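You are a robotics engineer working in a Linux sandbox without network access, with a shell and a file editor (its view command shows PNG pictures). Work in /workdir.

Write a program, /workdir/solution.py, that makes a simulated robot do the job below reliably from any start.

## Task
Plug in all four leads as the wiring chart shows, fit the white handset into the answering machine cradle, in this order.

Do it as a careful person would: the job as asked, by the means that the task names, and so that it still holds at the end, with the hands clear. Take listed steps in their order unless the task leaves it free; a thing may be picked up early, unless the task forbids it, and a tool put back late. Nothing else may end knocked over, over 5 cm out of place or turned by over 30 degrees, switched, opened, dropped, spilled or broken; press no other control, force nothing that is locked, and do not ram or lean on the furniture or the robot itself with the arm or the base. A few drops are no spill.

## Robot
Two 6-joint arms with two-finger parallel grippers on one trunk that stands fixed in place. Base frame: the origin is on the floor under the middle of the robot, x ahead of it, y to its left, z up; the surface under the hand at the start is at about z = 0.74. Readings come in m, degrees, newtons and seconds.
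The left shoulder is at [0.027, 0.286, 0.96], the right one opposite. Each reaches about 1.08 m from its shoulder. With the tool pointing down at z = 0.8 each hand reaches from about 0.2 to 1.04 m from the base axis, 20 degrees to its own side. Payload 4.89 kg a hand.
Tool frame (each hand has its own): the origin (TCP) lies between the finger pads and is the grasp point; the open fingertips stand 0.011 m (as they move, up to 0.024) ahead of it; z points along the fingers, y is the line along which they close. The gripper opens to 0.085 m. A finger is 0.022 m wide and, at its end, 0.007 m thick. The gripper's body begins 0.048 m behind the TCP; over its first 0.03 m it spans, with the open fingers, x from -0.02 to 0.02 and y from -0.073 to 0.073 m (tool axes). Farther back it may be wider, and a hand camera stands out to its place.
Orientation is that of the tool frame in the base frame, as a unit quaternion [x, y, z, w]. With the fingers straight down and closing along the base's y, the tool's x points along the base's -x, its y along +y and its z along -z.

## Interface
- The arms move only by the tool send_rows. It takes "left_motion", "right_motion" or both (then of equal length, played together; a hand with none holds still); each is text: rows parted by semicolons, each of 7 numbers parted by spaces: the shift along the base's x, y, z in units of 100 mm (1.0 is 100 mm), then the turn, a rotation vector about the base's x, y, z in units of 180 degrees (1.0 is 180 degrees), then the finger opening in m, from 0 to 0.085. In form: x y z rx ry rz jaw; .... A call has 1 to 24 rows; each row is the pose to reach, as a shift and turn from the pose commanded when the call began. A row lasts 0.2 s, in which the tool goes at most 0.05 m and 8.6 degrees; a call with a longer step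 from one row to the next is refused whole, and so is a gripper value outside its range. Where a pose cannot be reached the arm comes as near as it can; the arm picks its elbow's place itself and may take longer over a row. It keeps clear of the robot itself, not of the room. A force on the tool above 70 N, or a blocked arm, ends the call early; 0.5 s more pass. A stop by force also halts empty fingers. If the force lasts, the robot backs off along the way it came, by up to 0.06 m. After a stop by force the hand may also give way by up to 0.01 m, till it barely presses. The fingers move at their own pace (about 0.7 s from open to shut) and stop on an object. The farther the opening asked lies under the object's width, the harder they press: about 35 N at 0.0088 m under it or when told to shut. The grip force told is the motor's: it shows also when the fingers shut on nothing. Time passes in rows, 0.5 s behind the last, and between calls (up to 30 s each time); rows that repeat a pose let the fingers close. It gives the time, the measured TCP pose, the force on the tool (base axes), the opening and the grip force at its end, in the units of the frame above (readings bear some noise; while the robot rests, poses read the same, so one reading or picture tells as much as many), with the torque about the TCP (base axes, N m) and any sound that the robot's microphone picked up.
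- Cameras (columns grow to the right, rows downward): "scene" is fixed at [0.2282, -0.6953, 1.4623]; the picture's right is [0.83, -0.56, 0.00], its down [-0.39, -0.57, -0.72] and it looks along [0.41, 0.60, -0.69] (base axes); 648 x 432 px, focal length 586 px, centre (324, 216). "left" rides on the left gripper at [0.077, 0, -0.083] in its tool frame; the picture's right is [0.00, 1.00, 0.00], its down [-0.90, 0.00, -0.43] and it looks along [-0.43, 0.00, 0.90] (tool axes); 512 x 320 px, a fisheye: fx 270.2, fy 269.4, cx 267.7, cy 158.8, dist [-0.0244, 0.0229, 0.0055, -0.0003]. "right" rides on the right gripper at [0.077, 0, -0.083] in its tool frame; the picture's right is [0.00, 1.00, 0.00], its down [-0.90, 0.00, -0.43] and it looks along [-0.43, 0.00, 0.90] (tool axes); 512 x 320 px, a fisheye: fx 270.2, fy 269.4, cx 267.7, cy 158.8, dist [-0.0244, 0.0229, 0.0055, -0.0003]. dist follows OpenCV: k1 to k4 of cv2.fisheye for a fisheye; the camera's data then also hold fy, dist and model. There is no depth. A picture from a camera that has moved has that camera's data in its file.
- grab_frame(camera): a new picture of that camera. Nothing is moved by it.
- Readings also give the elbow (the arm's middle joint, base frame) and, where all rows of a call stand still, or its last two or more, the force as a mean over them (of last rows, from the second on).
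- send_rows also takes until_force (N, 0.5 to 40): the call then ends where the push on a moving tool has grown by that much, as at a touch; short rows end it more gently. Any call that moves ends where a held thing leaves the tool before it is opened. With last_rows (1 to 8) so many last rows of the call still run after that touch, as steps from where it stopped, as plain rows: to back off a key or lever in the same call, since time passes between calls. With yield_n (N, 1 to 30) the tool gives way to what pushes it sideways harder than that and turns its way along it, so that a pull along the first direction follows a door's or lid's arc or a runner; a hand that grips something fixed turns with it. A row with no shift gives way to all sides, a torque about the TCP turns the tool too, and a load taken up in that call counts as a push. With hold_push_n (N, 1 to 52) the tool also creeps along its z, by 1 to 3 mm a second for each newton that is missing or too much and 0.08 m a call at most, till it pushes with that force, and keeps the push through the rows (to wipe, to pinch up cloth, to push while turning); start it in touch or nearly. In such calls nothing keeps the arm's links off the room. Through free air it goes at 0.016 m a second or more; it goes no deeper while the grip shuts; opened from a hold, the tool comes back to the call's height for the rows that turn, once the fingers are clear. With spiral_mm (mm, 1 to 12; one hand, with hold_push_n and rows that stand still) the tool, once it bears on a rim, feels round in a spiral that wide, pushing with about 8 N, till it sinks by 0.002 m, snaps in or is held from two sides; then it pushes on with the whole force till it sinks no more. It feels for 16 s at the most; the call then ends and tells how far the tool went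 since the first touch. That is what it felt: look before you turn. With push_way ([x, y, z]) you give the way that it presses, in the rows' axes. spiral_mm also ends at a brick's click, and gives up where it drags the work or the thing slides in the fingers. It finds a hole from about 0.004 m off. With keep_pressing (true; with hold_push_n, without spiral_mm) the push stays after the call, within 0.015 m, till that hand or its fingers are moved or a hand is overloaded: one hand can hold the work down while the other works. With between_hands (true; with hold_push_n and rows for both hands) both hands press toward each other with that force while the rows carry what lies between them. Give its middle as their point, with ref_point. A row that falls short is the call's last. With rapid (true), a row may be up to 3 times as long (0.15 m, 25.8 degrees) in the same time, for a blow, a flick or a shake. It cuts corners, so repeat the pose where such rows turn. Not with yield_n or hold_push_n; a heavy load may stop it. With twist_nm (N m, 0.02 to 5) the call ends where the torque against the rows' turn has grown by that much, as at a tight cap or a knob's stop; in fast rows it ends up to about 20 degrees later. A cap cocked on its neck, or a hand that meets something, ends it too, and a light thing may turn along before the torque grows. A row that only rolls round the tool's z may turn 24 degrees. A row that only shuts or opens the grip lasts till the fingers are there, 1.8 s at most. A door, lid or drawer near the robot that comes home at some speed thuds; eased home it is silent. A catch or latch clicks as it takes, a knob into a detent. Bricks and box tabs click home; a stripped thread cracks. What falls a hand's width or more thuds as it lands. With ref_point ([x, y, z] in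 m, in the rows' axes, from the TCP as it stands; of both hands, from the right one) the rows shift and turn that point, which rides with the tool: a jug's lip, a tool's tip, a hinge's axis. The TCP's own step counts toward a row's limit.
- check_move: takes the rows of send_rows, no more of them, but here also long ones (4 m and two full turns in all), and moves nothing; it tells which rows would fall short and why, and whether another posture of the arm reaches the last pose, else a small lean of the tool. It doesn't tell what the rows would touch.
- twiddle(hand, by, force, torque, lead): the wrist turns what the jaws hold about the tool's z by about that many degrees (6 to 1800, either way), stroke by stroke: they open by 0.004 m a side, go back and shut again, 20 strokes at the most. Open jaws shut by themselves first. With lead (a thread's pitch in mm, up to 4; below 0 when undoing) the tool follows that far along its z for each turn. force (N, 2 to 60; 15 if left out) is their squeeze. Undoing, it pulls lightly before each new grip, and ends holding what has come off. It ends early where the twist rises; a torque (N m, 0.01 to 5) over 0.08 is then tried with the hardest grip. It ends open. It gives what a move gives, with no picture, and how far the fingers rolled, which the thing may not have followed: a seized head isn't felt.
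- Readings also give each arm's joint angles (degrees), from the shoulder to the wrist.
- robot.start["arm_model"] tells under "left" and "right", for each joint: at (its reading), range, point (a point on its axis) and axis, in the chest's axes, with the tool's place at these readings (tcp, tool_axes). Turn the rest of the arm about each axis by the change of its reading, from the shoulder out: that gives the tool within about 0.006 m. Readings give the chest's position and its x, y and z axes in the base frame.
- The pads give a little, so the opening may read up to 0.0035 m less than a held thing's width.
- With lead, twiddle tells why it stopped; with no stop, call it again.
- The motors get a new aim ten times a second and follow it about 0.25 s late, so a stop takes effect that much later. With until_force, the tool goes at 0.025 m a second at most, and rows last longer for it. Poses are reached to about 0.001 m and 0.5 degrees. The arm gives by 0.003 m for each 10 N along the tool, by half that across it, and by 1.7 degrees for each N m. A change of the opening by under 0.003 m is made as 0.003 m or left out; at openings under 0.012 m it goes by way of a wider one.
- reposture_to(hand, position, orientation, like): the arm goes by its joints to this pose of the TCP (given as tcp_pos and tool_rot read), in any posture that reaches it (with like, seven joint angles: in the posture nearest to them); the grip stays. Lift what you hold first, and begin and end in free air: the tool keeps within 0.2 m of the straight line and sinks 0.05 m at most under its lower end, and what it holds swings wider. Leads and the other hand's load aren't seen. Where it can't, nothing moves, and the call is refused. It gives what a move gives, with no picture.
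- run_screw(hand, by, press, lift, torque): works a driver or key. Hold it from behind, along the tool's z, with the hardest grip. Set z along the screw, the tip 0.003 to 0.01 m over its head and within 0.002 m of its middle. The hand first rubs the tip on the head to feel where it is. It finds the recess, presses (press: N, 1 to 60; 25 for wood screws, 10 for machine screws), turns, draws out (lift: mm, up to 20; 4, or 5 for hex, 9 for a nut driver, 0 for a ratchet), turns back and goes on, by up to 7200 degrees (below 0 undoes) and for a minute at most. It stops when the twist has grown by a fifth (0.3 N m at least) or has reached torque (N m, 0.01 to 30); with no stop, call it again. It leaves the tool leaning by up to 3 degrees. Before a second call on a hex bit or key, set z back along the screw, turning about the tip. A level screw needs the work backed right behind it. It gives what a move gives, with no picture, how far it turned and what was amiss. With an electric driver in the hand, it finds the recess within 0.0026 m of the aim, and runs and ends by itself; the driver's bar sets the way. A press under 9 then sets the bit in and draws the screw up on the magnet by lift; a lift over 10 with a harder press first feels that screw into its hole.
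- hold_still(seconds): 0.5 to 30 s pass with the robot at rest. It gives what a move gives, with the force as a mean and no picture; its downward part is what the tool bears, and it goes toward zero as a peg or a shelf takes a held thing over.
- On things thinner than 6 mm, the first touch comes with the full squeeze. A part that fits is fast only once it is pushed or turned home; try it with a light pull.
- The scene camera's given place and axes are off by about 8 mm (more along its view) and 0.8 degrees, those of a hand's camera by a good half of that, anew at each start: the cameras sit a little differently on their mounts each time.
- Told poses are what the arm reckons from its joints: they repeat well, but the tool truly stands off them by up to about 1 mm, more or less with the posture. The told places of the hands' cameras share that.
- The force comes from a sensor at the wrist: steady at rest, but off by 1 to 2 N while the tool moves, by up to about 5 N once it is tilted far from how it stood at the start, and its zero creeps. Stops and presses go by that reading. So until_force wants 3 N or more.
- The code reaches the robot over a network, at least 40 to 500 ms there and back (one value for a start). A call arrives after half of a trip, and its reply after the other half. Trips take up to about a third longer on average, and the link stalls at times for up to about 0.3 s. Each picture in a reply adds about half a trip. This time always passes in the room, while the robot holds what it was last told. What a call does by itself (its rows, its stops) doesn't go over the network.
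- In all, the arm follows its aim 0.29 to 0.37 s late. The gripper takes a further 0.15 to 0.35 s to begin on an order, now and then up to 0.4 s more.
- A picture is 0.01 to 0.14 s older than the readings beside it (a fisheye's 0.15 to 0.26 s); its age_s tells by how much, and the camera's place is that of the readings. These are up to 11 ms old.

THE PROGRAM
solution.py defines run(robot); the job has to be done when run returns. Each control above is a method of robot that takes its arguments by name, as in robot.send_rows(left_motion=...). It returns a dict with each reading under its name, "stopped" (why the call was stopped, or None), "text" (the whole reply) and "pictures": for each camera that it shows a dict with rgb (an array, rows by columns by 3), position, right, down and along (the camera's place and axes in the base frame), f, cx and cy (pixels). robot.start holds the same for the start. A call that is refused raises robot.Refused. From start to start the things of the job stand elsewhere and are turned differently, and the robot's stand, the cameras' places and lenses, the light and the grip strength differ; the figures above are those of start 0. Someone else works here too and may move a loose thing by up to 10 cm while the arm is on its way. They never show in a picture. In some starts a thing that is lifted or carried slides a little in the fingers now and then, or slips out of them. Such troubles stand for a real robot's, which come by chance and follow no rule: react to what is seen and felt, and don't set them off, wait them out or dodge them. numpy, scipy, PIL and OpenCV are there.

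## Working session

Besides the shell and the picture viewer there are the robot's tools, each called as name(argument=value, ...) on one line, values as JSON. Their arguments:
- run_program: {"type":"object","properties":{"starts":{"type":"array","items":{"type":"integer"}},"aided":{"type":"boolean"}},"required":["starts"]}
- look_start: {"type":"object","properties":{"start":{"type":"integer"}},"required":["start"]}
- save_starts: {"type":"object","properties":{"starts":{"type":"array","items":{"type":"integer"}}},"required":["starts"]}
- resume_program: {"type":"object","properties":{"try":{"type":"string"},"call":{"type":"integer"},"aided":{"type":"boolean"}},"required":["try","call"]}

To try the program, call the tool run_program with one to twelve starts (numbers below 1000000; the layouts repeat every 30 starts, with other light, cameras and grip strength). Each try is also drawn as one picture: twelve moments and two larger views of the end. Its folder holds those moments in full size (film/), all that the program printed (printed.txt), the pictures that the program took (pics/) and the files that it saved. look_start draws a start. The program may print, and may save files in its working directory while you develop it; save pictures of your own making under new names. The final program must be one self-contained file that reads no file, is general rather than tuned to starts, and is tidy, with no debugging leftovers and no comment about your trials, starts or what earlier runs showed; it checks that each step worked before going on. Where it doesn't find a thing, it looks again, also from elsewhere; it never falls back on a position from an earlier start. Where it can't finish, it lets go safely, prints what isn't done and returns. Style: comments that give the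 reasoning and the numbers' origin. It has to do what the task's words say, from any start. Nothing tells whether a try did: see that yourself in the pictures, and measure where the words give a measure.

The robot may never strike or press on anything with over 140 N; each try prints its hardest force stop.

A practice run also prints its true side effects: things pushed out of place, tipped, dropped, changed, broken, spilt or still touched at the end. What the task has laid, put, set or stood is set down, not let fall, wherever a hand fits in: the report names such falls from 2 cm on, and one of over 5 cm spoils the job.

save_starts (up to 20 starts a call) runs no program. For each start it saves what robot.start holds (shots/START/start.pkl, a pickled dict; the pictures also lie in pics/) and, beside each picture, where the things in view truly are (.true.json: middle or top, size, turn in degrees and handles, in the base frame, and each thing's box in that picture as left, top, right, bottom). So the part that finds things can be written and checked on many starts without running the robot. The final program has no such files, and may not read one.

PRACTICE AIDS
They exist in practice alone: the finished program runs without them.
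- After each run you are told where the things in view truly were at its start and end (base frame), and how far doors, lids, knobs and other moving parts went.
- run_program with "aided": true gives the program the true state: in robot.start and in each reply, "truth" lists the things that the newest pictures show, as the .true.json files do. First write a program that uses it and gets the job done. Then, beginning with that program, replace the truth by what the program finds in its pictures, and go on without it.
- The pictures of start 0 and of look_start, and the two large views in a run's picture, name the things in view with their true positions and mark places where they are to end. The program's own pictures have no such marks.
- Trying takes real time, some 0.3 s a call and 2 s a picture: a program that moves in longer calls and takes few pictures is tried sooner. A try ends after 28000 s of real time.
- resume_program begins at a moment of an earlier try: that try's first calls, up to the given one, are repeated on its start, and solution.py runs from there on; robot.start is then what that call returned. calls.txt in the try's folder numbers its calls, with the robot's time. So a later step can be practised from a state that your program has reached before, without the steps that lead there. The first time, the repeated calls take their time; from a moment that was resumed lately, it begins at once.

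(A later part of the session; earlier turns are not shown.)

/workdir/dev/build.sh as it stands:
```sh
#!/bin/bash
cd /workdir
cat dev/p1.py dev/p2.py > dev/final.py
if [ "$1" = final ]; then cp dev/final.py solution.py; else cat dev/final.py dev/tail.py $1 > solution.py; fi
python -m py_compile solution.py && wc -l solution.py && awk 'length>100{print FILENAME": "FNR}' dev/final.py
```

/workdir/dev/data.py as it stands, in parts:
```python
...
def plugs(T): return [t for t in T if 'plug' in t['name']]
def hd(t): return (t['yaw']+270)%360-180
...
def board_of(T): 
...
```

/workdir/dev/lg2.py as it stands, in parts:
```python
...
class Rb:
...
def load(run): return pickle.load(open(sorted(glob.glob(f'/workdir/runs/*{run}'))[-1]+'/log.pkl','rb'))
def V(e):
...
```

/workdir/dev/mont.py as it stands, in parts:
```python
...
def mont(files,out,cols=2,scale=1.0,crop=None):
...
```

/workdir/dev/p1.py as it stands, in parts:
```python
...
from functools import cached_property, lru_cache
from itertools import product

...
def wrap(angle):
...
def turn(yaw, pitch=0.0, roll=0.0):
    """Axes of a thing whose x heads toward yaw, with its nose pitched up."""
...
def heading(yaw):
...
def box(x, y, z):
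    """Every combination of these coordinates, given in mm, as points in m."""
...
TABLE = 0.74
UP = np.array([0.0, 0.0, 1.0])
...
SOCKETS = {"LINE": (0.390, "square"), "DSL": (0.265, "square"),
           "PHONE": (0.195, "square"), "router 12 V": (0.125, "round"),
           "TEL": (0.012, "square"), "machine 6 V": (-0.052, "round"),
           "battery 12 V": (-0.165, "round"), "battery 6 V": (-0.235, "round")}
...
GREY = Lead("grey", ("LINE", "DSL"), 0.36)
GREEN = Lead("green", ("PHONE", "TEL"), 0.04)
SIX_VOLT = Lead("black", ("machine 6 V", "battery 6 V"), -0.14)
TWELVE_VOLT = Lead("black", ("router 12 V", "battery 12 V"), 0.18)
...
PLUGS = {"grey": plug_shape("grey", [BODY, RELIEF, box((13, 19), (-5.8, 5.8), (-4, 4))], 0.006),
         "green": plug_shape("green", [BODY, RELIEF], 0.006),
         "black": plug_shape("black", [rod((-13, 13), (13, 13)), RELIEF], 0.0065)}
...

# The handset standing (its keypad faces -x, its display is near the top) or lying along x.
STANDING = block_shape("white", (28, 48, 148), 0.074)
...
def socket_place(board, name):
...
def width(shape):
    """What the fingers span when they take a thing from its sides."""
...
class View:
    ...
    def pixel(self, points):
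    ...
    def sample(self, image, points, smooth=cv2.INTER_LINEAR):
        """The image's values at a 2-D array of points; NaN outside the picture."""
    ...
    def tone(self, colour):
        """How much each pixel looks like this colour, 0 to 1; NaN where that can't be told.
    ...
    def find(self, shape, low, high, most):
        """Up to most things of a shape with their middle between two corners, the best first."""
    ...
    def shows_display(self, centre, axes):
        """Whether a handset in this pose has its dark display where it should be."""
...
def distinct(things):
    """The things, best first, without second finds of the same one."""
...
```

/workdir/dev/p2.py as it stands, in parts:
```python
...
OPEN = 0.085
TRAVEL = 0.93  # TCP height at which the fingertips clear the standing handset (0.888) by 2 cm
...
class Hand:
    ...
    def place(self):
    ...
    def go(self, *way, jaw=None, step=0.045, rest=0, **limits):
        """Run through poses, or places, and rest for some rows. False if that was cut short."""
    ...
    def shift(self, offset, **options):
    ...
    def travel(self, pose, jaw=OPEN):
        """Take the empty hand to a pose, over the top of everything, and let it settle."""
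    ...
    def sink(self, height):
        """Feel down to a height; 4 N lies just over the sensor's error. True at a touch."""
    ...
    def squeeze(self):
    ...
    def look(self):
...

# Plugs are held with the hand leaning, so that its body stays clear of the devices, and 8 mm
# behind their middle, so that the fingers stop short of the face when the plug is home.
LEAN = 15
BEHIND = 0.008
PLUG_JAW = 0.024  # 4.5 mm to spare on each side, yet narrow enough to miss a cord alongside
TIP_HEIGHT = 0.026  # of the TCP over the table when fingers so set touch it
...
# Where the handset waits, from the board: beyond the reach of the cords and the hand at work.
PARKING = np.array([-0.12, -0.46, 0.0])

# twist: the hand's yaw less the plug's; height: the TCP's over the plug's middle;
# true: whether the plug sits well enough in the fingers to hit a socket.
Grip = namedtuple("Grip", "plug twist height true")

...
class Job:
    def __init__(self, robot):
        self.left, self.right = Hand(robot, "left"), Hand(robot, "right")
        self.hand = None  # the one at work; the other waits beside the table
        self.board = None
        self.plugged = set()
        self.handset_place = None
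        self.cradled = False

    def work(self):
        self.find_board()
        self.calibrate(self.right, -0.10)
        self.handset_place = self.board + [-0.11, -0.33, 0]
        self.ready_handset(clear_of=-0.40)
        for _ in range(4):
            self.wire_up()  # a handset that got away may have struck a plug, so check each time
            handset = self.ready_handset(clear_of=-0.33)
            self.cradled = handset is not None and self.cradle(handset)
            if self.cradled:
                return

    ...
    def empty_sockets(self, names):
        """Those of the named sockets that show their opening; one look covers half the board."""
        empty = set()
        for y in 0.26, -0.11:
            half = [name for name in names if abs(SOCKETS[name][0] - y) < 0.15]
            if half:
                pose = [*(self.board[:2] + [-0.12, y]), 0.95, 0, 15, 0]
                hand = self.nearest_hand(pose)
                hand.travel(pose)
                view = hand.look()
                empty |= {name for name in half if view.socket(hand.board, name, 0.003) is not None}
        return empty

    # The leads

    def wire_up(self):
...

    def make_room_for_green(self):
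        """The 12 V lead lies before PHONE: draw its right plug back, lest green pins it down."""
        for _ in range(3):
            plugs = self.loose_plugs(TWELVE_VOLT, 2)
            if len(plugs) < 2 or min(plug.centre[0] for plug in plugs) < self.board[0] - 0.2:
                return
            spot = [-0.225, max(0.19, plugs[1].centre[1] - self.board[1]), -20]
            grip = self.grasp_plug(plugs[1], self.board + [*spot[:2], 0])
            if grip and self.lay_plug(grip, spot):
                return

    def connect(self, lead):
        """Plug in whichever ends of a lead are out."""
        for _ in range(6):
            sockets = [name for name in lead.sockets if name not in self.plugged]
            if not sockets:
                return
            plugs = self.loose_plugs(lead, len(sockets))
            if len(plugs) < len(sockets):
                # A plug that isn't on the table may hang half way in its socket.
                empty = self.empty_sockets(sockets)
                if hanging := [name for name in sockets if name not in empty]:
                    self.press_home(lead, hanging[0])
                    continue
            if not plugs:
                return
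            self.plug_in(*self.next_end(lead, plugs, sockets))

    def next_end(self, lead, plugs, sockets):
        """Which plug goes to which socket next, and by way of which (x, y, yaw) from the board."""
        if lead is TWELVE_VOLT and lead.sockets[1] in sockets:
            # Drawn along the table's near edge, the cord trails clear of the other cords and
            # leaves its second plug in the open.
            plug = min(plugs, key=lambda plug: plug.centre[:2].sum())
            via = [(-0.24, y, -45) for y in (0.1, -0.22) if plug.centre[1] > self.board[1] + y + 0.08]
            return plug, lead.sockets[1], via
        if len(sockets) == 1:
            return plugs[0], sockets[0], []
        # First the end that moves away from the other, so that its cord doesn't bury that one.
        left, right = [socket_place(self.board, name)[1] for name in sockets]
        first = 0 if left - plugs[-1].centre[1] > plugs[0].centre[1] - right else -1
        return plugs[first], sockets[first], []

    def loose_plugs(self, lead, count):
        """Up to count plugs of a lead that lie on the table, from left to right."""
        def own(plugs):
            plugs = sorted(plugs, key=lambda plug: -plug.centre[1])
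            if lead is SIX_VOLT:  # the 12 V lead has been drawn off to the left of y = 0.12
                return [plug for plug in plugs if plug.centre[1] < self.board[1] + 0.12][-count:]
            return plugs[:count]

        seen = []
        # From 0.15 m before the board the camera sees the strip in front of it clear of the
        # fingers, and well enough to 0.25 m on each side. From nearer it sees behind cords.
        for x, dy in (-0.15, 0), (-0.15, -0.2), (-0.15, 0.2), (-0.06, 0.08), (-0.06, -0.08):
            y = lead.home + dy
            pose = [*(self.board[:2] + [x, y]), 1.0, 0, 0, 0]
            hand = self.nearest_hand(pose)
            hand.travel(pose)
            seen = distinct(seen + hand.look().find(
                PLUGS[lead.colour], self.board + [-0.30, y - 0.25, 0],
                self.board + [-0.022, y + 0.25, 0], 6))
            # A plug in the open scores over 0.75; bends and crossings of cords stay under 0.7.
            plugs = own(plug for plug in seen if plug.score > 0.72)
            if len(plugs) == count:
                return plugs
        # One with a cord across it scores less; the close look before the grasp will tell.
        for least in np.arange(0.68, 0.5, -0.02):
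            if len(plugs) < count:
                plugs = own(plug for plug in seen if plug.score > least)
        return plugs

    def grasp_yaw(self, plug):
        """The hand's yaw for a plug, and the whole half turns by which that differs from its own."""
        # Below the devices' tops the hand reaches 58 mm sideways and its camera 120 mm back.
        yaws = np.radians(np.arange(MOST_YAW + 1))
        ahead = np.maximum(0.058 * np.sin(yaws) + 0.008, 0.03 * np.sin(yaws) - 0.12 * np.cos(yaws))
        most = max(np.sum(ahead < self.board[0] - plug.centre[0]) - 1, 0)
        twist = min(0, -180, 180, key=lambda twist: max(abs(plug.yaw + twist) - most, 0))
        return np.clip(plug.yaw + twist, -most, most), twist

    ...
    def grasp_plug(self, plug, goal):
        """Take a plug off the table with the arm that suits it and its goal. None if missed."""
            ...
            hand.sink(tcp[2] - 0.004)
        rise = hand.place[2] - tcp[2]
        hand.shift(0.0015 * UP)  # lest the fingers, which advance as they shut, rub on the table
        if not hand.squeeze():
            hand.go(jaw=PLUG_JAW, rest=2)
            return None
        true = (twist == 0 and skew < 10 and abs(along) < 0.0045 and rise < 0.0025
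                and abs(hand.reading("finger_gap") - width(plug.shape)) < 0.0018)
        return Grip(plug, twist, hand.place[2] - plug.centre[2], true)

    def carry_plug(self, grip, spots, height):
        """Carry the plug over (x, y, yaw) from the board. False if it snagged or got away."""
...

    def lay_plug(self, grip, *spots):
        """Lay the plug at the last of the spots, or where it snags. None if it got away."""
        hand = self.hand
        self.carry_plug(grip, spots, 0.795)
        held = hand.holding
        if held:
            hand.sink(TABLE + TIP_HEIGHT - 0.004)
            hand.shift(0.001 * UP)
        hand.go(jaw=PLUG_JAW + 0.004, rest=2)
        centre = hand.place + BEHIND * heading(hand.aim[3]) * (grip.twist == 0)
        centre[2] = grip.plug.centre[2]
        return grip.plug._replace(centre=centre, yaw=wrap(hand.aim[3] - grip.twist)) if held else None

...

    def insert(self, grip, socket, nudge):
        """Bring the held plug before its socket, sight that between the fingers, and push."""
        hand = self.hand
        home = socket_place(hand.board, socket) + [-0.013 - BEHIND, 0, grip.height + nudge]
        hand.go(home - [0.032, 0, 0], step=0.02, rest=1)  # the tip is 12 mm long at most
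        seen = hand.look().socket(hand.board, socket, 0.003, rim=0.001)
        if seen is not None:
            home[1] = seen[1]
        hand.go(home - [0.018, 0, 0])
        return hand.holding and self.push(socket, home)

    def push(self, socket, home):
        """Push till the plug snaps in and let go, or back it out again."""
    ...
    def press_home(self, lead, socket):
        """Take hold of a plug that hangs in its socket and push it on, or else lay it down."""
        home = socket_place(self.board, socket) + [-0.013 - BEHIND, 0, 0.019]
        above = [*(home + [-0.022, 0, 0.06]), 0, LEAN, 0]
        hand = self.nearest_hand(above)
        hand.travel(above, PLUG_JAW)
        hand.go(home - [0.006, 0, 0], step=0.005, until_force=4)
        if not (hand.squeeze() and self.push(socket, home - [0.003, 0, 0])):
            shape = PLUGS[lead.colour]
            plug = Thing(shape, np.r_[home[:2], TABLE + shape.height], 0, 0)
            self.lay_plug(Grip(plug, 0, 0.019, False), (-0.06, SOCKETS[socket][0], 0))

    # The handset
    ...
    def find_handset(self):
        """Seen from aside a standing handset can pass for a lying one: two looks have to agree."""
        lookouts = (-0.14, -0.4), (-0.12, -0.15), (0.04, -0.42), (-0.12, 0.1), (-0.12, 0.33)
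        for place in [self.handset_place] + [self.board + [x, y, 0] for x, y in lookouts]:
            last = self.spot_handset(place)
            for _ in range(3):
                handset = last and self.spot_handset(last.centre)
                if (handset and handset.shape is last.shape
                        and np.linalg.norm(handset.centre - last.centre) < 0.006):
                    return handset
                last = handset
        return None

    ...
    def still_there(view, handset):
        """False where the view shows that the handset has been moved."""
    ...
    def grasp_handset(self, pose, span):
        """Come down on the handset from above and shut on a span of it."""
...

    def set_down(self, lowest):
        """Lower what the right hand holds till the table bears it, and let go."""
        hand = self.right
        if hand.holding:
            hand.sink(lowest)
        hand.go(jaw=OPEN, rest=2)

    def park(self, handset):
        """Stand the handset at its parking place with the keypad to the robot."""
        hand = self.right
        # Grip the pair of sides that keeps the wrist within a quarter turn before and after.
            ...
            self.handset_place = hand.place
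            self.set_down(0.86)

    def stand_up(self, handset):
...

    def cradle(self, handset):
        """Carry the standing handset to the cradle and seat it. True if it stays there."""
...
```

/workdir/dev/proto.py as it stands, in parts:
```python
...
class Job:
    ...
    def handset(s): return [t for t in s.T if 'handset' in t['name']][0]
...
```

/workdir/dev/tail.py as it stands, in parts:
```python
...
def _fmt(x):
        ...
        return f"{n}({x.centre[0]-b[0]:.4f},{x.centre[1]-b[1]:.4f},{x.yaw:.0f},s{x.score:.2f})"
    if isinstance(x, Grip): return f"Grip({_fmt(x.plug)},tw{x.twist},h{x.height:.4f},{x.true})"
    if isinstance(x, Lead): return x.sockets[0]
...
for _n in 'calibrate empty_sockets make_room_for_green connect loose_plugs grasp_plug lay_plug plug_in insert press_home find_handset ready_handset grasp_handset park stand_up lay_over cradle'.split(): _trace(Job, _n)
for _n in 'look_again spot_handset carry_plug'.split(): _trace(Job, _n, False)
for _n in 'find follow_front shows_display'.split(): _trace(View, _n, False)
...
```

View /workdir/view/a.png

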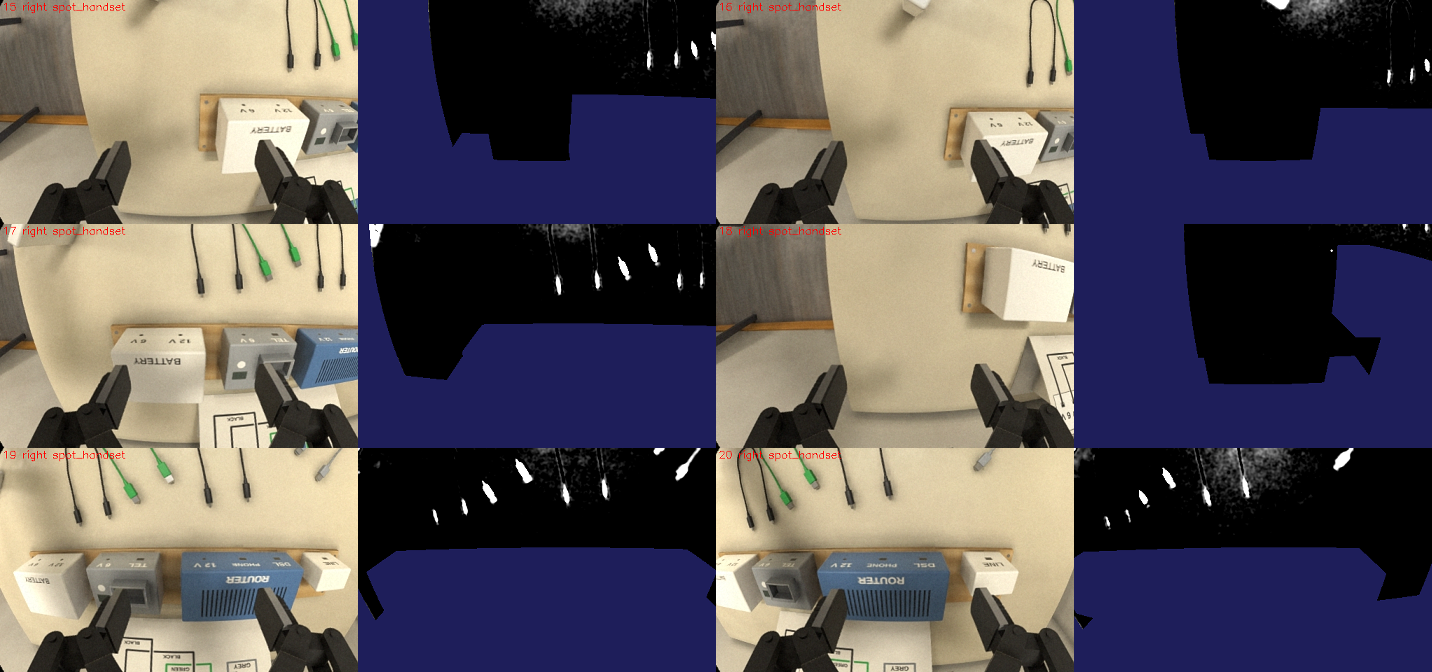

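```bash
cd /workdir; grep -E "^(<< (grasp_plug|insert|carry|follow|cradle)|>> (plug_in|lay_plug))|push|cradle|steer" runs/010_start58/trace.txt | cut -c1-170 | sed -n 18,100p; grep -c . runs/010_start58/trace.txt; grep "pic.* loose" runs/010_start58/trace.txt | awk '{print $2}' | tr '\n' ' '; python dev/lg2.py 010_start58 $(grep "pic.* \(loose\|empty\)" runs/010_start58/trace.txt | awk '{print substr($2,4)}' | tail -9| paste -sd,)
```

```text
<< insert True
<< grasp_plug Grip(black(-0.1577,0.1000,-27,s0.96),tw0,h0.0204,True)
>> lay_plug [Grip(black(-0.1577,0.1000,-27,s0.96),tw0,h0.0204,True),[-0.225,0.19,-20]]
<< carry_plug True
>> plug_in [green(-0.0929,0.0458,15,s0.98),PHONE,[]]
<< grasp_plug Grip(green(-0.0930,0.0459,15,s0.97),tw0,h0.0207,True)
<< carry_plug True
<< carry_plug True
    c125 t247.0 l push [-0.0275  0.1948  0.8079] 0 15 F [5.5, -1.4, -3.0] gap 0.0148 ['stopped in row 5 (left hand): FORCE']
    c126 t249.2 l push [-0.0207  0.195   0.808 ] -0 14 F [-1.7, -0.2, -2.2] gap 0.0148 ['heard: snap', 'stopped in row 7 (left hand): FORCE']
    c127 t251.0 l push [-0.0206  0.1953  0.8093] -0 15 F [-0.2, 0.4, -1.3] gap 0.028 
    c128 t254.0 l push [-0.0324  0.1957  0.8591] -0 15 F [-0.2, -0.1, -1.9] gap 0.028 
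<< insert True
>> plug_in [green(-0.0599,-0.0243,-37,s0.98),TEL,[]]
<< grasp_plug Grip(green(-0.0599,-0.0248,-38,s0.97),tw0,h0.0206,True)
<< carry_plug True
<< carry_plug True
    c145 t283.8 l push [-0.025   0.0118  0.8082] -0 15 F [2.0, 0.5, -3.0] gap 0.0148 ['stopped in row 6 (left hand): FORCE']
    c146 t285.8 l push [-0.0203  0.0116  0.8085] -0 14 F [-2.3, -0.3, -2.5] gap 0.0152 ['heard: snap', 'stopped in row 6 (left hand): FORCE']
    c147 t287.6 l push [-0.0194  0.0123  0.8095] -0 15 F [-0.2, 0.1, -1.7] gap 0.028 
    c148 t290.6 l push [-0.032   0.0114  0.8591] -0 15 F [0.4, 0.1, -1.8] gap 0.028 
<< insert True
>> plug_in [black(-0.2086,-0.1315,-69,s0.97),battery 6 V,[]]
<< grasp_plug Grip(black(-0.2087,-0.1312,-69,s0.96),tw0,h0.0205,True)
<< carry_plug True
<< carry_plug True
    c166 t333.5 r push [-0.0239 -0.2351  0.8085] 0 15 F [5.9, 2.5, -2.5] gap 0.0124 ['stopped in row 6 (right hand): FORCE']
    c167 t335.7 r push [-0.0159 -0.235   0.8077] 0 14 F [4.1, 2.0, -2.5] gap 0.0124 ['heard: snap', 'stopped in row 7 (right hand): FORCE']
    c168 t337.9 r push [-0.0159 -0.2349  0.8077] 0 14 F [0.0, 0.7, -0.4] gap 0.0284 
    c169 t341.0 r push [-0.0294 -0.235   0.8587] 0 15 F [0.1, 0.6, -1.0] gap 0.0284 
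<< insert True
>> plug_in [black(-0.0951,0.0071,-34,s0.96),machine 6 V,[]]
<< grasp_plug Grip(black(-0.0973,-0.0010,-45,s0.84),tw0,h0.0230,False)
>> lay_plug [Grip(black(-0.0973,-0.0010,-45,s0.84),tw0,h0.0230,False),[-0.06,-0.052,0]]
<< carry_plug True
<< grasp_plug Grip(black(-0.0514,-0.0297,-4,s0.95),tw0,h0.0211,True)
<< carry_plug True
<< carry_plug True
    c199 t395.4 r push [-0.0256 -0.0515  0.8093] -0 15 F [2.3, 1.5, -2.0] gap 0.0128 ['stopped in row 6 (right hand): FORCE']
    c200 t397.4 r push [-0.0169 -0.0521  0.8079] 0 13 F [5.0, 1.5, -1.1] gap 0.0124 ['heard: snap', 'stopped in row 6 (right hand): FORCE']
    c201 t399.6 r push [-0.0169 -0.0521  0.8078] 0 13 F [-0.4, 0.4, -0.6] gap 0.0284 
    c202 t402.6 r push [-0.0314 -0.0515  0.8576] 0 13 F [0.0, 0.7, -0.4] gap 0.0284 
<< insert True
>> plug_in [black(-0.2117,0.1750,-42,s0.97),battery 12 V,[[-0.24,-0.22,-45]]]
<< grasp_plug Grip(black(-0.2120,0.1749,-42,s0.96),tw0,h0.0203,True)
<< carry_plug True
<< carry_plug True
    c220 t461.6 l push [-0.0302 -0.1651  0.8079] -0 15 F [-1.0, -0.1, -2.1] gap 0.0124 ['stopped in row 5 (left hand): FORCE']
    c221 t463.6 l push [-0.0243 -0.166   0.8043] 0 14 F [0.0, -0.2, -1.8] gap 0.0124 ['stopped in row 6 (left hand): FORCE']
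    c222 t466.2 l push [-0.0143 -0.1664  0.8002] -0 11 F [-1.8, 0.2, -0.9] gap 0.0124 ['stopped in row 9 (left hand): FORCE']
    c223 t468.2 l push [-0.0545 -0.1653  0.8085] -0 11 F [0.9, 0.0, -1.4] gap 0.0124 
<< insert False
>> lay_plug [Grip(black(-0.2120,0.1749,-42,s0.96),tw0,h0.0203,True),[-0.06,-0.165,0]]
<< carry_plug True
<< grasp_plug Grip(black(-0.0557,-0.1637,-5,s0.96),tw0,h0.0205,True)
<< carry_plug True
<< carry_plug True
    c243 t507.3 r push [-0.0246 -0.1649  0.8063] -0 15 F [3.3, 0.6, -3.3] gap 0.0124 ['stopped in row 6 (right hand): FORCE']
    c244 t509.4 r push [-0.0179 -0.1649  0.8069] -0 14 F [1.7, 1.4, -1.8] gap 0.0124 ['heard: snap', 'stopped in row 6 (right hand): FORCE']
    c245 t511.2 r push [-0.0188 -0.1655  0.809 ] -0 15 F [-0.1, 0.3, -0.3] gap 0.0284 
    c246 t514.2 r push [-0.0312 -0.1653  0.8588] -0 15 F [0.3, 0.4, -1.1] gap 0.0284 
<< insert True
>> plug_in [black(-0.1853,0.0423,86,s0.96),router 12 V,[]]
<< grasp_plug Grip(black(-0.1852,0.0426,87,s0.96),tw0,h0.0207,True)
<< carry_plug True
<< carry_plug True
    c264 t556.4 l push [-0.0256  0.1251  0.8093] 0 15 F [4.1, -1.0, -2.7] gap 0.0128 ['stopped in row 6 (left hand): FORCE']
    c265 t558.8 l push [-0.0148  0.1247  0.8079] 0 13 F [1.0, 0.0, 0.2] gap 0.0128 ['heard: snap', 'stopped in row 8 (left hand): FORCE']
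    c266 t560.5 l push [-0.0148  0.1247  0.8078] 0 13 F [-0.2, -0.1, -1.6] gap 0.0276 
    c267 t563.6 l push [-0.0273  0.1243  0.8572] 0 13 F [0.3, 0.0, -1.8] gap 0.0276 
<< insert True
>> cradle [stand(-0.1204,-0.4608,-0,s0.98)]
    c282 pic67 cradle
    c283 t599.3 r cradle [-0.06   -0.0001  0.9994] -0 25 F [-0.2, 0.1, -2.6] gap 0.048 
<< follow_front [[0.74, 0.0557, 0.9418],pitch0.2,0.99112207]
    c285 t602.5 r steer [ 0.0344 -0.0005  0.9994] -0 25 F [-0.5, 0.6, -2.4] gap 0.048 
<< follow_front [[0.834, 0.0555, 0.9413],pitch0.2,0.9927135]
    c287 t606.8 r cradle [ 0.0347 -0.0005  0.9562] -0 25 F [-0.2, 0.1, -1.3] gap 0.048 ['stopped in row 13 (right hand): FORCE']
    c288 t608.6 r cradle [ 0.0349 -0.0003  0.9561] -0 25 F [0.3, 0.8, 0.1] gap 0.048 ['stopped in row 5 (right hand): FORCE']
<< follow_front [[0.8342, 0.0556, 0.8988],pitch0.9,0.9571911]
    c290 t611.7 r cradle [ 0.0348 -0.0004  0.956 ] -0 25 F [0.0, 0.4, -0.7] gap 0.0852 
<< follow_front [[0.8339, 0.0555, 0.899],pitch1.0,0.9552916]
    c292 t614.4 r cradle [-0.0056  0.0002  1.0256] -0 26 F [-0.3, 0.4, -0.8] gap 0.0852 
543
pic22 pic26 pic30 pic33 pic37 pic41 pic45 pic51 pic58 
```

View /workdir/view/a.png

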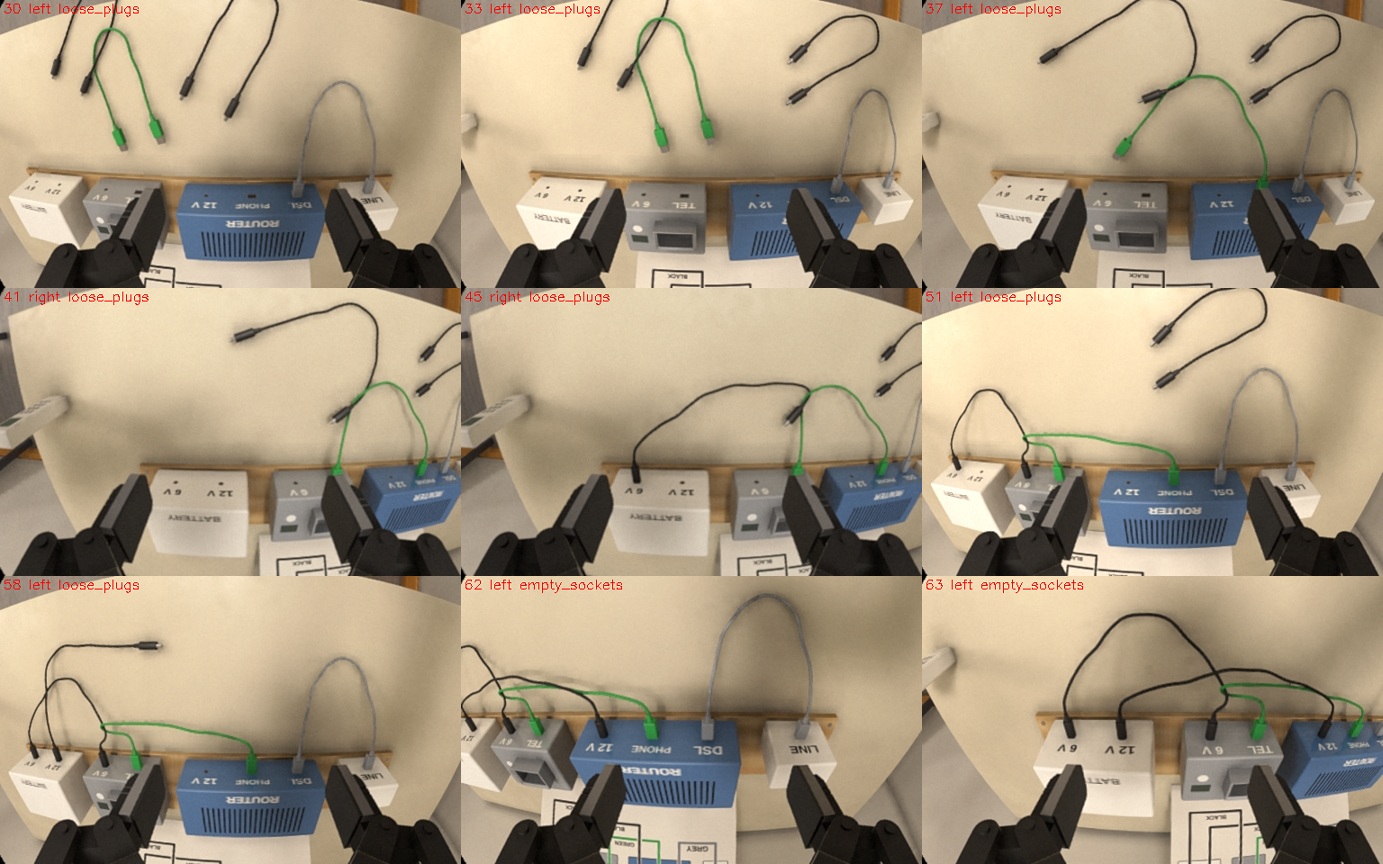

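```bash
cd /workdir; cat > dev/ins.py <<'E'
import sys,re,glob,pickle; sys.path.insert(0,'/workdir/dev')
from data import *; import final as F
np.set_printoptions(precision=1,suppress=True,linewidth=200)
A=[]
for d in sorted(glob.glob('/workdir/runs/'+sys.argv[1]+'*')):
    L=pickle.load(open(d+'/log.pkl','rb')); tr=open(d+'/trace.txt').read()
    for m in re.finditer(r'>> insert \[Grip\((\w+).*?h([\d.]+),\w+\),([^,]*),([^\]]*)\]\n(.*?)<< insert (\w+)',tr,re.S):
        col,h,sock,nudge,body,ok=m.groups(); i=int(re.search(r'pic(\d+)',body).group(1)); tag,cam,r,st=L[i]
        if 'truth' not in r: continue
        p=np.array(st[cam+'_tcp_pos']); t=min(plugs(r['truth']),key=lambda t:np.linalg.norm(np.array(t['centre'])-p+[0,0,.02]))
        after=[e for e in L[i+1:] if True][0][2]['truth']; b=board_of(r['truth']); S=F.socket_place(b,sock)
        q=re.findall(r'c\d+ t[\d.]+ . insert \[([^\]]*)\]',body)[-1]; q=np.array(q.split(),float)
        o=np.array(t['centre'])-p; z=q[2]+o[2]-.788
        row=[o[0]*1000,o[1]*1000,(o[2]+float(h))*1000,z*1000,(st['board'][2]-.74)*1000,hd(t),t['tilt']-90,len(re.findall('push .*(FORCE|snap)',body))]
        A.append(row+[col=='black',ok=='True'])
        if ok!='True' or len(sys.argv)>2: print(d[-8:],cam,sock,ok,np.array(row))
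A=np.array(A); print('x y dz_inhand z_at_socket boardz yaw tilt pushes')
for k in 0,1: a=A[(A[:,-2]==k)&(A[:,-1]==1)][:,:-2]; print(k,len(a),a.mean(0),a.std(0),a.min(0),a.max(0))
E
python dev/ins.py 010; grep -A12 ">> grasp_plug \[black(-0.2117" runs/010_start58/trace.txt | cut -c1-200; grep -B1 -A8 ">> insert .*battery 12" runs/010_start58/trace.txt | cut -c1-200 | head -12; tail -1 runs/010_start58/trace.txt
```

```text
_start58 left battery 12 V False [ 8.9 -0.5  2.5  2.1  0.1 -1.   5.   3. ]
>> grasp_plug [black(-0.2117,0.1750,-42,s0.97),[0.7943, -0.1092, 0.788]]
    c206 t416.2 l grasp_plug [-0.1897  0.1549  0.8953] -42 10 F [0.4, 0.1, -0.7] gap 0.0244 
    c207 pic52 look_again
<< find [black(-0.2120,0.1749,-42,s0.96)]
<< look_again black(-0.2120,0.1749,-42,s0.96)
    c208 t418.6 l grasp_plug [-0.2301  0.1913  0.8295] -42 15 F [0.2, -0.8, -0.9] gap 0.0244 
    c209 pic53 look_again
<< find [black(-0.2127,0.1762,-43,s0.88)]
<< look_again black(-0.2127,0.1762,-43,s0.88)
    c210 t420.3 l grasp_plug [-0.23    0.1913  0.8293] -42 15 F [0.3, -0.7, -1.4] gap 0.0244 
    c211 t423.8 l grasp_plug [-0.2174  0.1815  0.7688] -42 15 F [-0.4, -0.3, -1.2] gap 0.0244 
    c212 t425.2 l grasp_plug [-0.2176  0.1817  0.7656] -42 15 F [0.5, -0.7, -0.6] gap 0.0244 ['stopped in row 2 (left hand): FORCE']
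    c213 t426.4 l grasp_plug [-0.2179  0.1817  0.7668] -42 15 F [0.2, -0.4, -1.5] gap 0.0244 
<< carry_plug True
>> insert [Grip(black(-0.2120,0.1749,-42,s0.96),tw0,h0.0203,True),battery 12 V,0]
    c217 t458.2 l insert [-0.0522 -0.1653  0.8088] -0 15 F [0.0, -0.1, -1.1] gap 0.0124 
    c218 pic54 insert
      T bla(-0.191,0.046,0.746,80,90) bla(-0.046,-0.166,0.791,-1,95)
    c219 t459.8 l insert [-0.0384 -0.1647  0.8079] -0 15 F [-0.2, -0.1, -1.6] gap 0.0124 
    c220 t461.6 l push [-0.0302 -0.1651  0.8079] -0 15 F [-1.0, -0.1, -2.1] gap 0.0124 ['stopped in row 5 (left hand): FORCE']
    c221 t463.6 l push [-0.0243 -0.166   0.8043] 0 14 F [0.0, -0.2, -1.8] gap 0.0124 ['stopped in row 6 (left hand): FORCE']
    c222 t466.2 l push [-0.0143 -0.1664  0.8002] -0 11 F [-1.8, 0.2, -0.9] gap 0.0124 ['stopped in row 9 (left hand): FORCE']
    c223 t468.2 l push [-0.0545 -0.1653  0.8085] -0 11 F [0.9, 0.0, -1.4] gap 0.0124 
--
<< carry_plug True
boards [0.795  0.0557 0.7401] [0.7943 0.0558 0.74  ] [0.797 0.056 0.824] [-0.0025 -0.0014  0.0003  0.0012  0.0015 -0.0074] [ 0.0009  0.0006  0.007  -0.0009  0.0124 -0.0033]Traceback (most recent call last):
  File "/workdir/dev/ins.py", line 11, in <module>
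    after=[e for e in L[i+1:] if True][0][2]['truth']; b=board_of(r['truth']); S=F.socket_place(b,sock)
                                                         ~~~~~~~~^^^^^^^^^^^^
  File "/workdir/dev/data.py", line 10, in board_of
    c=np.array([t for t in T if 'cradle' in t['name']][0]['top']); return np.array([c[0]-.039,c[1],.74])
               ~~~~~~~~~~~~~~~~~~~~~~~~~~~~~~~~~~~~~~~^^^
IndexError: list index out of range
```

```bash
cd /workdir; sed -i '/after=\[e for e/d' dev/ins.py; python dev/ins.py 010; python - <<'E'
import sys; sys.path.insert(0,'dev')
from lg2 import *
ims=[]
for run,idx in (('010_start58',(54,48,57,61,44,36)),):
    L=load(run)
    for i in idx:
        e=L[i]; im=e[2]['pictures'][e[1]]['rgb'][110:290,190:350,::-1]; im=(255*(im/255.)**.55).astype(np.uint8); im=cv2.resize(im,None,fx=3,fy=3,interpolation=cv2.INTER_CUBIC); cv2.putText(im,f'{i} {e[0]}',(3,14),0,.5,(0,0,255),1); ims.append(im)
mont(ims,'view/a.png',3,.8)
E
```

```text
_start58 left battery 12 V False [ 8.9 -0.5  2.5  2.1  0.1 -1.   5.   3. ]
x y dz_inhand z_at_socket boardz yaw tilt pushes
0 16 [10.9  0.2  0.3  0.1 -0.3  0.   0.2  2. ] [1.1 0.5 0.4 0.7 0.5 0.5 0.8 0. ] [ 8.5 -0.6 -0.3 -0.9 -1.2 -1.   0.   2. ] [12.9  1.3  1.2  1.4  0.3  1.   3.   2. ]
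1 16 [ 9.1  0.5  0.1 -0.4 -0.6 -0.1  0.8  2. ] [0.9 0.5 0.7 1.  0.5 0.3 2.4 0. ] [ 7.7 -0.7 -0.7 -1.9 -1.2 -1.  -4.   2. ] [10.8  1.3  2.1  1.5  0.1  0.   7.   2. ]
```

View /workdir/view/a.png

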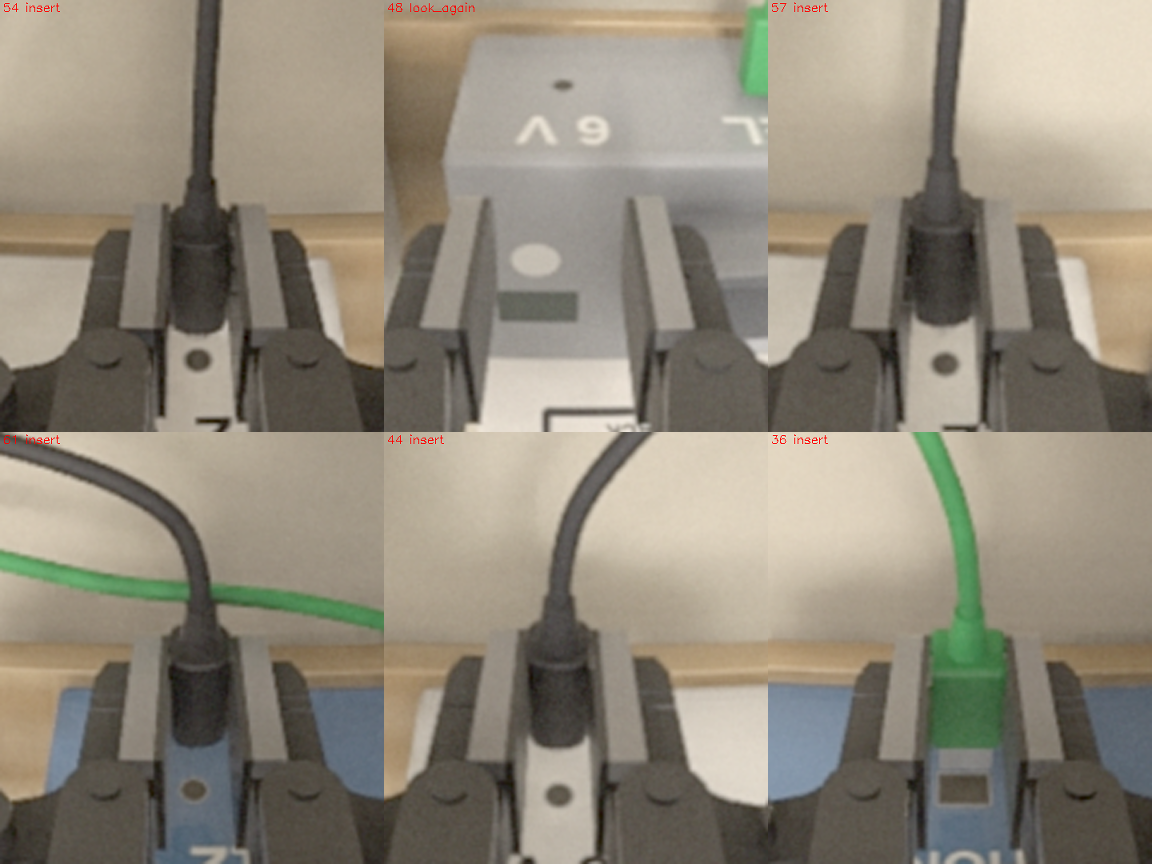

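```bash
cd /workdir; python - <<'E'
import re
s=open('dev/p2.py').read()
def rep(a,b,new):
    global s
    i=s.index(a); j=s.index(b,i); s=s[:i]+new+s[j:]
s=s.replace("BEHIND = 0.008","BEHIND = 0.007").replace("and 8 mm\n# behind","and 7 mm\n# behind")
s=s.replace("""        self.plugged = set()
""","""        self.overview = None  # the last look over the leads
        self.plugged = set()
""")
s=s.replace("self.handset_place = self.board + [-0.11, -0.33, 0]","self.handset_place = self.board + [-0.22, -0.33, 0]")
rep("    def make_room_for_green","    def next_end",'''    def make_room_for_green(self):
        """The 12 V lead lies before PHONE: draw its right plug back, lest green pins it down."""
        for _ in range(3):
            plugs = self.loose_plugs(TWELVE_VOLT, 2)
            if len(plugs) < 2 or plugs[1].centre[0] < self.board[0] - 0.2:
                return
            spot = [-0.225, max(0.19, plugs[1].centre[1] - self.board[1]), -20]
            grip = self.grasp_plug(plugs[1], self.board + [*spot[:2], 0])
            if grip and self.lay_plug(grip, spot):
                return

    def connect(self, lead):
        """Plug in whichever ends of a lead are out. Every attempt begins with a fresh look."""
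        nudges = {name: cycle([0, 0, 0.0015, -0.0015]) for name in lead.sockets}
        for _ in range(9):
            sockets = [name for name in lead.sockets if name not in self.plugged]
            if not sockets:
                return
            plugs = self.loose_plugs(lead, len(sockets))
            if len(plugs) < len(sockets):
                # A plug that isn't on the table may hang half way in its socket.
                empty = self.empty_sockets(sockets)
                if hanging := [name for name in sockets if name not in empty]:
                    self.press_home(lead, hanging[0])
                    continue
            if not plugs:
                return
            plug, socket, via = self.next_end(lead, plugs, sockets)
            grip = self.grasp_plug(plug, socket_place(self.board, socket))
            if grip is None:
                continue
            # At 0.83 the plug passes 1 cm over the cords that are plugged in.
            if not (grip.true and self.carry_plug(grip, via, 0.80)
                    and self.carry_plug(grip, [(-0.058, SOCKETS[socket][0], 0)], 0.83)
                    and self.insert(grip, socket, next(nudges[socket]))):
                self.lay_plug(grip, self.free_spot(lead, grip))

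''')
s=s.replace("""            via = [(-0.24, y, -45) for y in (0.1, -0.22) if plug.centre[1] > self.board[1] + y + 0.08]
            return plug, lead.sockets[1], via
""","""            return plug, lead.sockets[1], [(-0.24, y, -45) for y in (0.1, -0.22)
                                           if y + 0.12 < plug.centre[1] - self.board[1]]
""")
s=s.replace("""            seen = distinct(seen + hand.look().find(
                PLUGS[lead.colour], self.board + [-0.30, y - 0.25, 0],
                self.board + [-0.022, y + 0.25, 0], 6))
""","""            view = hand.look()
            if dy == 0:
                self.overview = view
            seen = distinct(seen + view.find(PLUGS[lead.colour], self.board + [-0.30, y - 0.25, 0],
                                             self.board + [-0.022, y + 0.25, 0], 6))
""")
s=s.replace('''"""The hand's yaw for a plug, and the whole half turns by which that differs from its own."""''','''"""The hand's yaw for a plug, and the half turn, if any, by which it takes it backward."""''')
rep("    def lay_plug","    def insert",'''    def free_spot(self, lead, grip):
        """An (x, y, yaw) from the board for the held plug: near by, but off every cord."""
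        nearest = -100 if grip.twist else -60  # mm; a hand turned round needs room for its camera
        grid = box(range(-280, -20, 2), range(-400, 560, 2), [2]).reshape(130, -1, 3)
        cords = np.max([self.overview.sample(self.overview.tone(colour), self.board + grid)
                        for colour in PLUGS], 0)
        room = 0.002 * cv2.distanceTransform((cords < 0.3).astype(np.uint8), cv2.DIST_L2, 3)
        room = cv2.erode(room, np.ones((17, 1)))  # all along the plug
        # The cord is sure to reach any place toward the middle between its sockets.
        middle = [-0.08, np.mean([SOCKETS[name][0] for name in lead.sockets]), 0]
        cost = (np.linalg.norm(self.board + grid - [*self.hand.place[:2], TABLE], axis=-1)
                + 0.7 * np.linalg.norm(grid - middle, axis=-1)
                + 10 * np.maximum(0.028 - room, 0) + (grid[..., 0] > nearest / 1000))
        return *grid.reshape(-1, 3)[cost.argmin(), :2], 0

    def lay_plug(self, grip, spot):
        """Lay the plug at an (x, y, yaw) from the board, or where it snags. False if it is lost."""
        hand = self.hand
        if hand.holding:
            self.carry_plug(grip, [spot], max(hand.aim[2], 0.795))
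        held = hand.holding
        if held:
            hand.sink(TABLE + TIP_HEIGHT - 0.004)
            hand.shift(0.001 * UP)
        hand.go(jaw=PLUG_JAW + 0.004, rest=2)
        return held

''')
rep("        if not (hand.squeeze() and self.push(socket, home - [0.003","    # The handset",'''        if not (hand.squeeze() and self.push(socket, home - [0.003, 0, 0])):
            grip = Grip(0, 0.019, False)
            self.lay_plug(grip, self.free_spot(lead, grip))

''')
s=s.replace('Grip = namedtuple("Grip", "plug twist height true")','Grip = namedtuple("Grip", "twist height true")').replace("return Grip(plug, twist,","return Grip(twist,")
s=s.replace("lookouts = (-0.14, -0.4), (-0.12, -0.15), (0.04, -0.42), (-0.12, 0.1), (-0.12, 0.33)","""# The camera sees from 3 cm behind such a place to some 20 cm ahead and aside.
        lookouts = [(-0.25, -0.42), (-0.08, -0.38), (-0.12, -0.15), (-0.25, -0.15), (0.05, -0.42),
                    (-0.22, 0.1), (-0.22, 0.3)]""")
rep("    def set_down","    def cradle",'''    def move_handset(self, pose, span, *way):
        """Grasp the handset at a pose, carry it along a way, and lower it till the table bears it."""
        if self.grasp_handset(pose, span):
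            self.right.go(*way, step=0.03)
            self.set_down()

    def set_down(self):
        hand = self.right
        if hand.holding:
            hand.sink(TABLE + 0.01)
            self.handset_place = hand.place
        hand.go(jaw=OPEN, rest=2)

    def park(self, handset):
        """Stand the handset at its parking place with the keypad to the robot."""
        hand = self.right
        # Grip the pair of sides that keeps the wrist within a quarter turn before and after.
        quarters = min(range(-2, 3), key=lambda k: max(abs(handset.yaw - 90 * k), abs(90 * k)))
        x, y, _ = handset.centre
        pose = [x, y, 0.870, handset.yaw - 90 * quarters, 0, 0]  # the pads just below its top
        hand.travel([x, y, TRAVEL, *pose[3:]])
        if self.still_there(hand.look(), handset):
            # Lifted by 2 cm it passes over plugs, but has to go round the board.
            clear = min(x, self.board[0] - 0.07) if y - self.board[1] > -0.35 else x
            self.move_handset(pose, 0.028 if quarters % 2 else 0.048, [x, y, 0.89], [clear, y, 0.89],
                              [*(self.board + PARKING)[:2], 0.89, -90 * quarters, 0, 0])

    def stand_up(self, handset):
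        """Lay a fallen handset along y in the open, then raise it by its top end."""
        hand, span = self.right, width(handset.shape)
        x, y, z = handset.centre
        yaw = (handset.yaw + 90) % 180 - 90
        hand.travel([x, y, TRAVEL, yaw, 0, 0])
        view = hand.look()
        # Its top is the end with the display or, if that is hidden, the end that fell outward.
        top = max(yaw, yaw + 180, key=lambda top: (
            view.shows_display(handset.centre, turn(top, -90)),
            heading(top) @ (handset.centre - self.handset_place)))
        low = max(z, TABLE + 0.023)  # the fingertips stay off the table
        side, clearing = np.copysign(90, yaw), self.board + CLEARING
        self.move_handset([x, y, low, yaw, 0, 0], span, [x, y, 0.83], [clearing[0], y, 0.83],
                          [*clearing[:2], 0.83, side, 0, 0], [*clearing[:2], low + 0.02])
        top = wrap(top + side - yaw)
        laid = handset._replace(centre=np.r_[clearing[:2], z], yaw=top)
        hand.travel([*(clearing + 0.04 * heading(top))[:2], TRAVEL, top, 0, 0])
        if self.still_there(hand.look(), laid):
            # A quarter turn of the hand, from leaning back to leaning forward, brings it upright.
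            x, y, _ = clearing + 0.055 * heading(top)
            self.move_handset([x, y, low, top, -50, 0], span, [x, y, 0.915],
                              [*(self.board + PARKING)[:2], 0.915, 0, 40, 0])

    def lay_over(self, handset):
        """Lay a handset that stands on its head on its back, where its display tells its ends."""
        x, y, _ = handset.centre - 0.009 * heading(handset.yaw)
        over = self.board + CLEARING + 0.055 * heading(90)
        self.move_handset([x, y, 0.870, handset.yaw, 40, 0], 0.048, [x, y, 0.915],
                          [*over[:2], 0.915, 90, -50, 0], [*over[:2], 0.79])

''')
s=s.replace("        self.set_down(0.86)\n        return False","        self.set_down()\n        return False")
s=s.replace("""PARKING = np.array([-0.12, -0.46, 0.0])
""","""PARKING = np.array([-0.12, -0.46, 0.0])
CLEARING = np.array([-0.20, -0.42, 0.0])  # where there is room for it to lie along y
""")
open('dev/p2.py','w').write(s)
s=open('dev/p1.py').read()
s=s.replace("from itertools import product","from itertools import cycle, product")
open('dev/p1.py','w').write(s)
s=open('dev/tail.py').read()
s=s.replace('Grip({_fmt(x.plug)},tw','Grip(tw').replace(" plug_in "," ").replace("spot_handset carry_plug'","spot_handset carry_plug next_end free_spot'")
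open('dev/tail.py','w').write(s)
s=open('dev/ins.py').read()
s=s.replace(r"Grip\((\w+).*?h([\d.]+)",r"Grip\((\w+),h([\d.]+)").replace("col=='black'","' V' in sock")
open('dev/ins.py','w').write(s)
E
dev/build.sh; python - <<'E'
import sys; sys.path.insert(0,'/workdir/dev')
from lg2 import *; from final import *
ims=[]
for run,idx in (('010_start32',None),('010_start58',None)):
    L=load(run); I=[i for i,e in enumerate(L) if e[0]=='loose_plugs']; I=I[:1]+I[-5:] if '32' in run else I[-6:]
    for i in I:
        e=L[i]; v=V(e); im=v.rgb[:,:,::-1].copy()
        t=np.max([v.tone(c) for c in PLUGS],0); im[t>.3]=(255,0,255)
        class J: pass
        j=J(); j.overview=v; j.board=v.board; j.hand=J()
        for lead in GREY,GREEN,SIX_VOLT,TWELVE_VOLT:
            for n in lead.sockets:
                j.hand.place=socket_place(v.board,n)-[.055,0,0]; sp=Job.free_spot(j,lead,Grip(0,0,False))
                a,b=v.pixel(v.board+[[sp[0]-.018,sp[1],0],[sp[0]+.026,sp[1],0]]).astype(int); cv2.line(im,a,b,(0,0,255),2)
        ims.append(im)
mont(ims,'/workdir/view/a.png',3,.85)
E
```

```text
1140 solution.py
dev/final.py: 938
dev/final.py: 961
```

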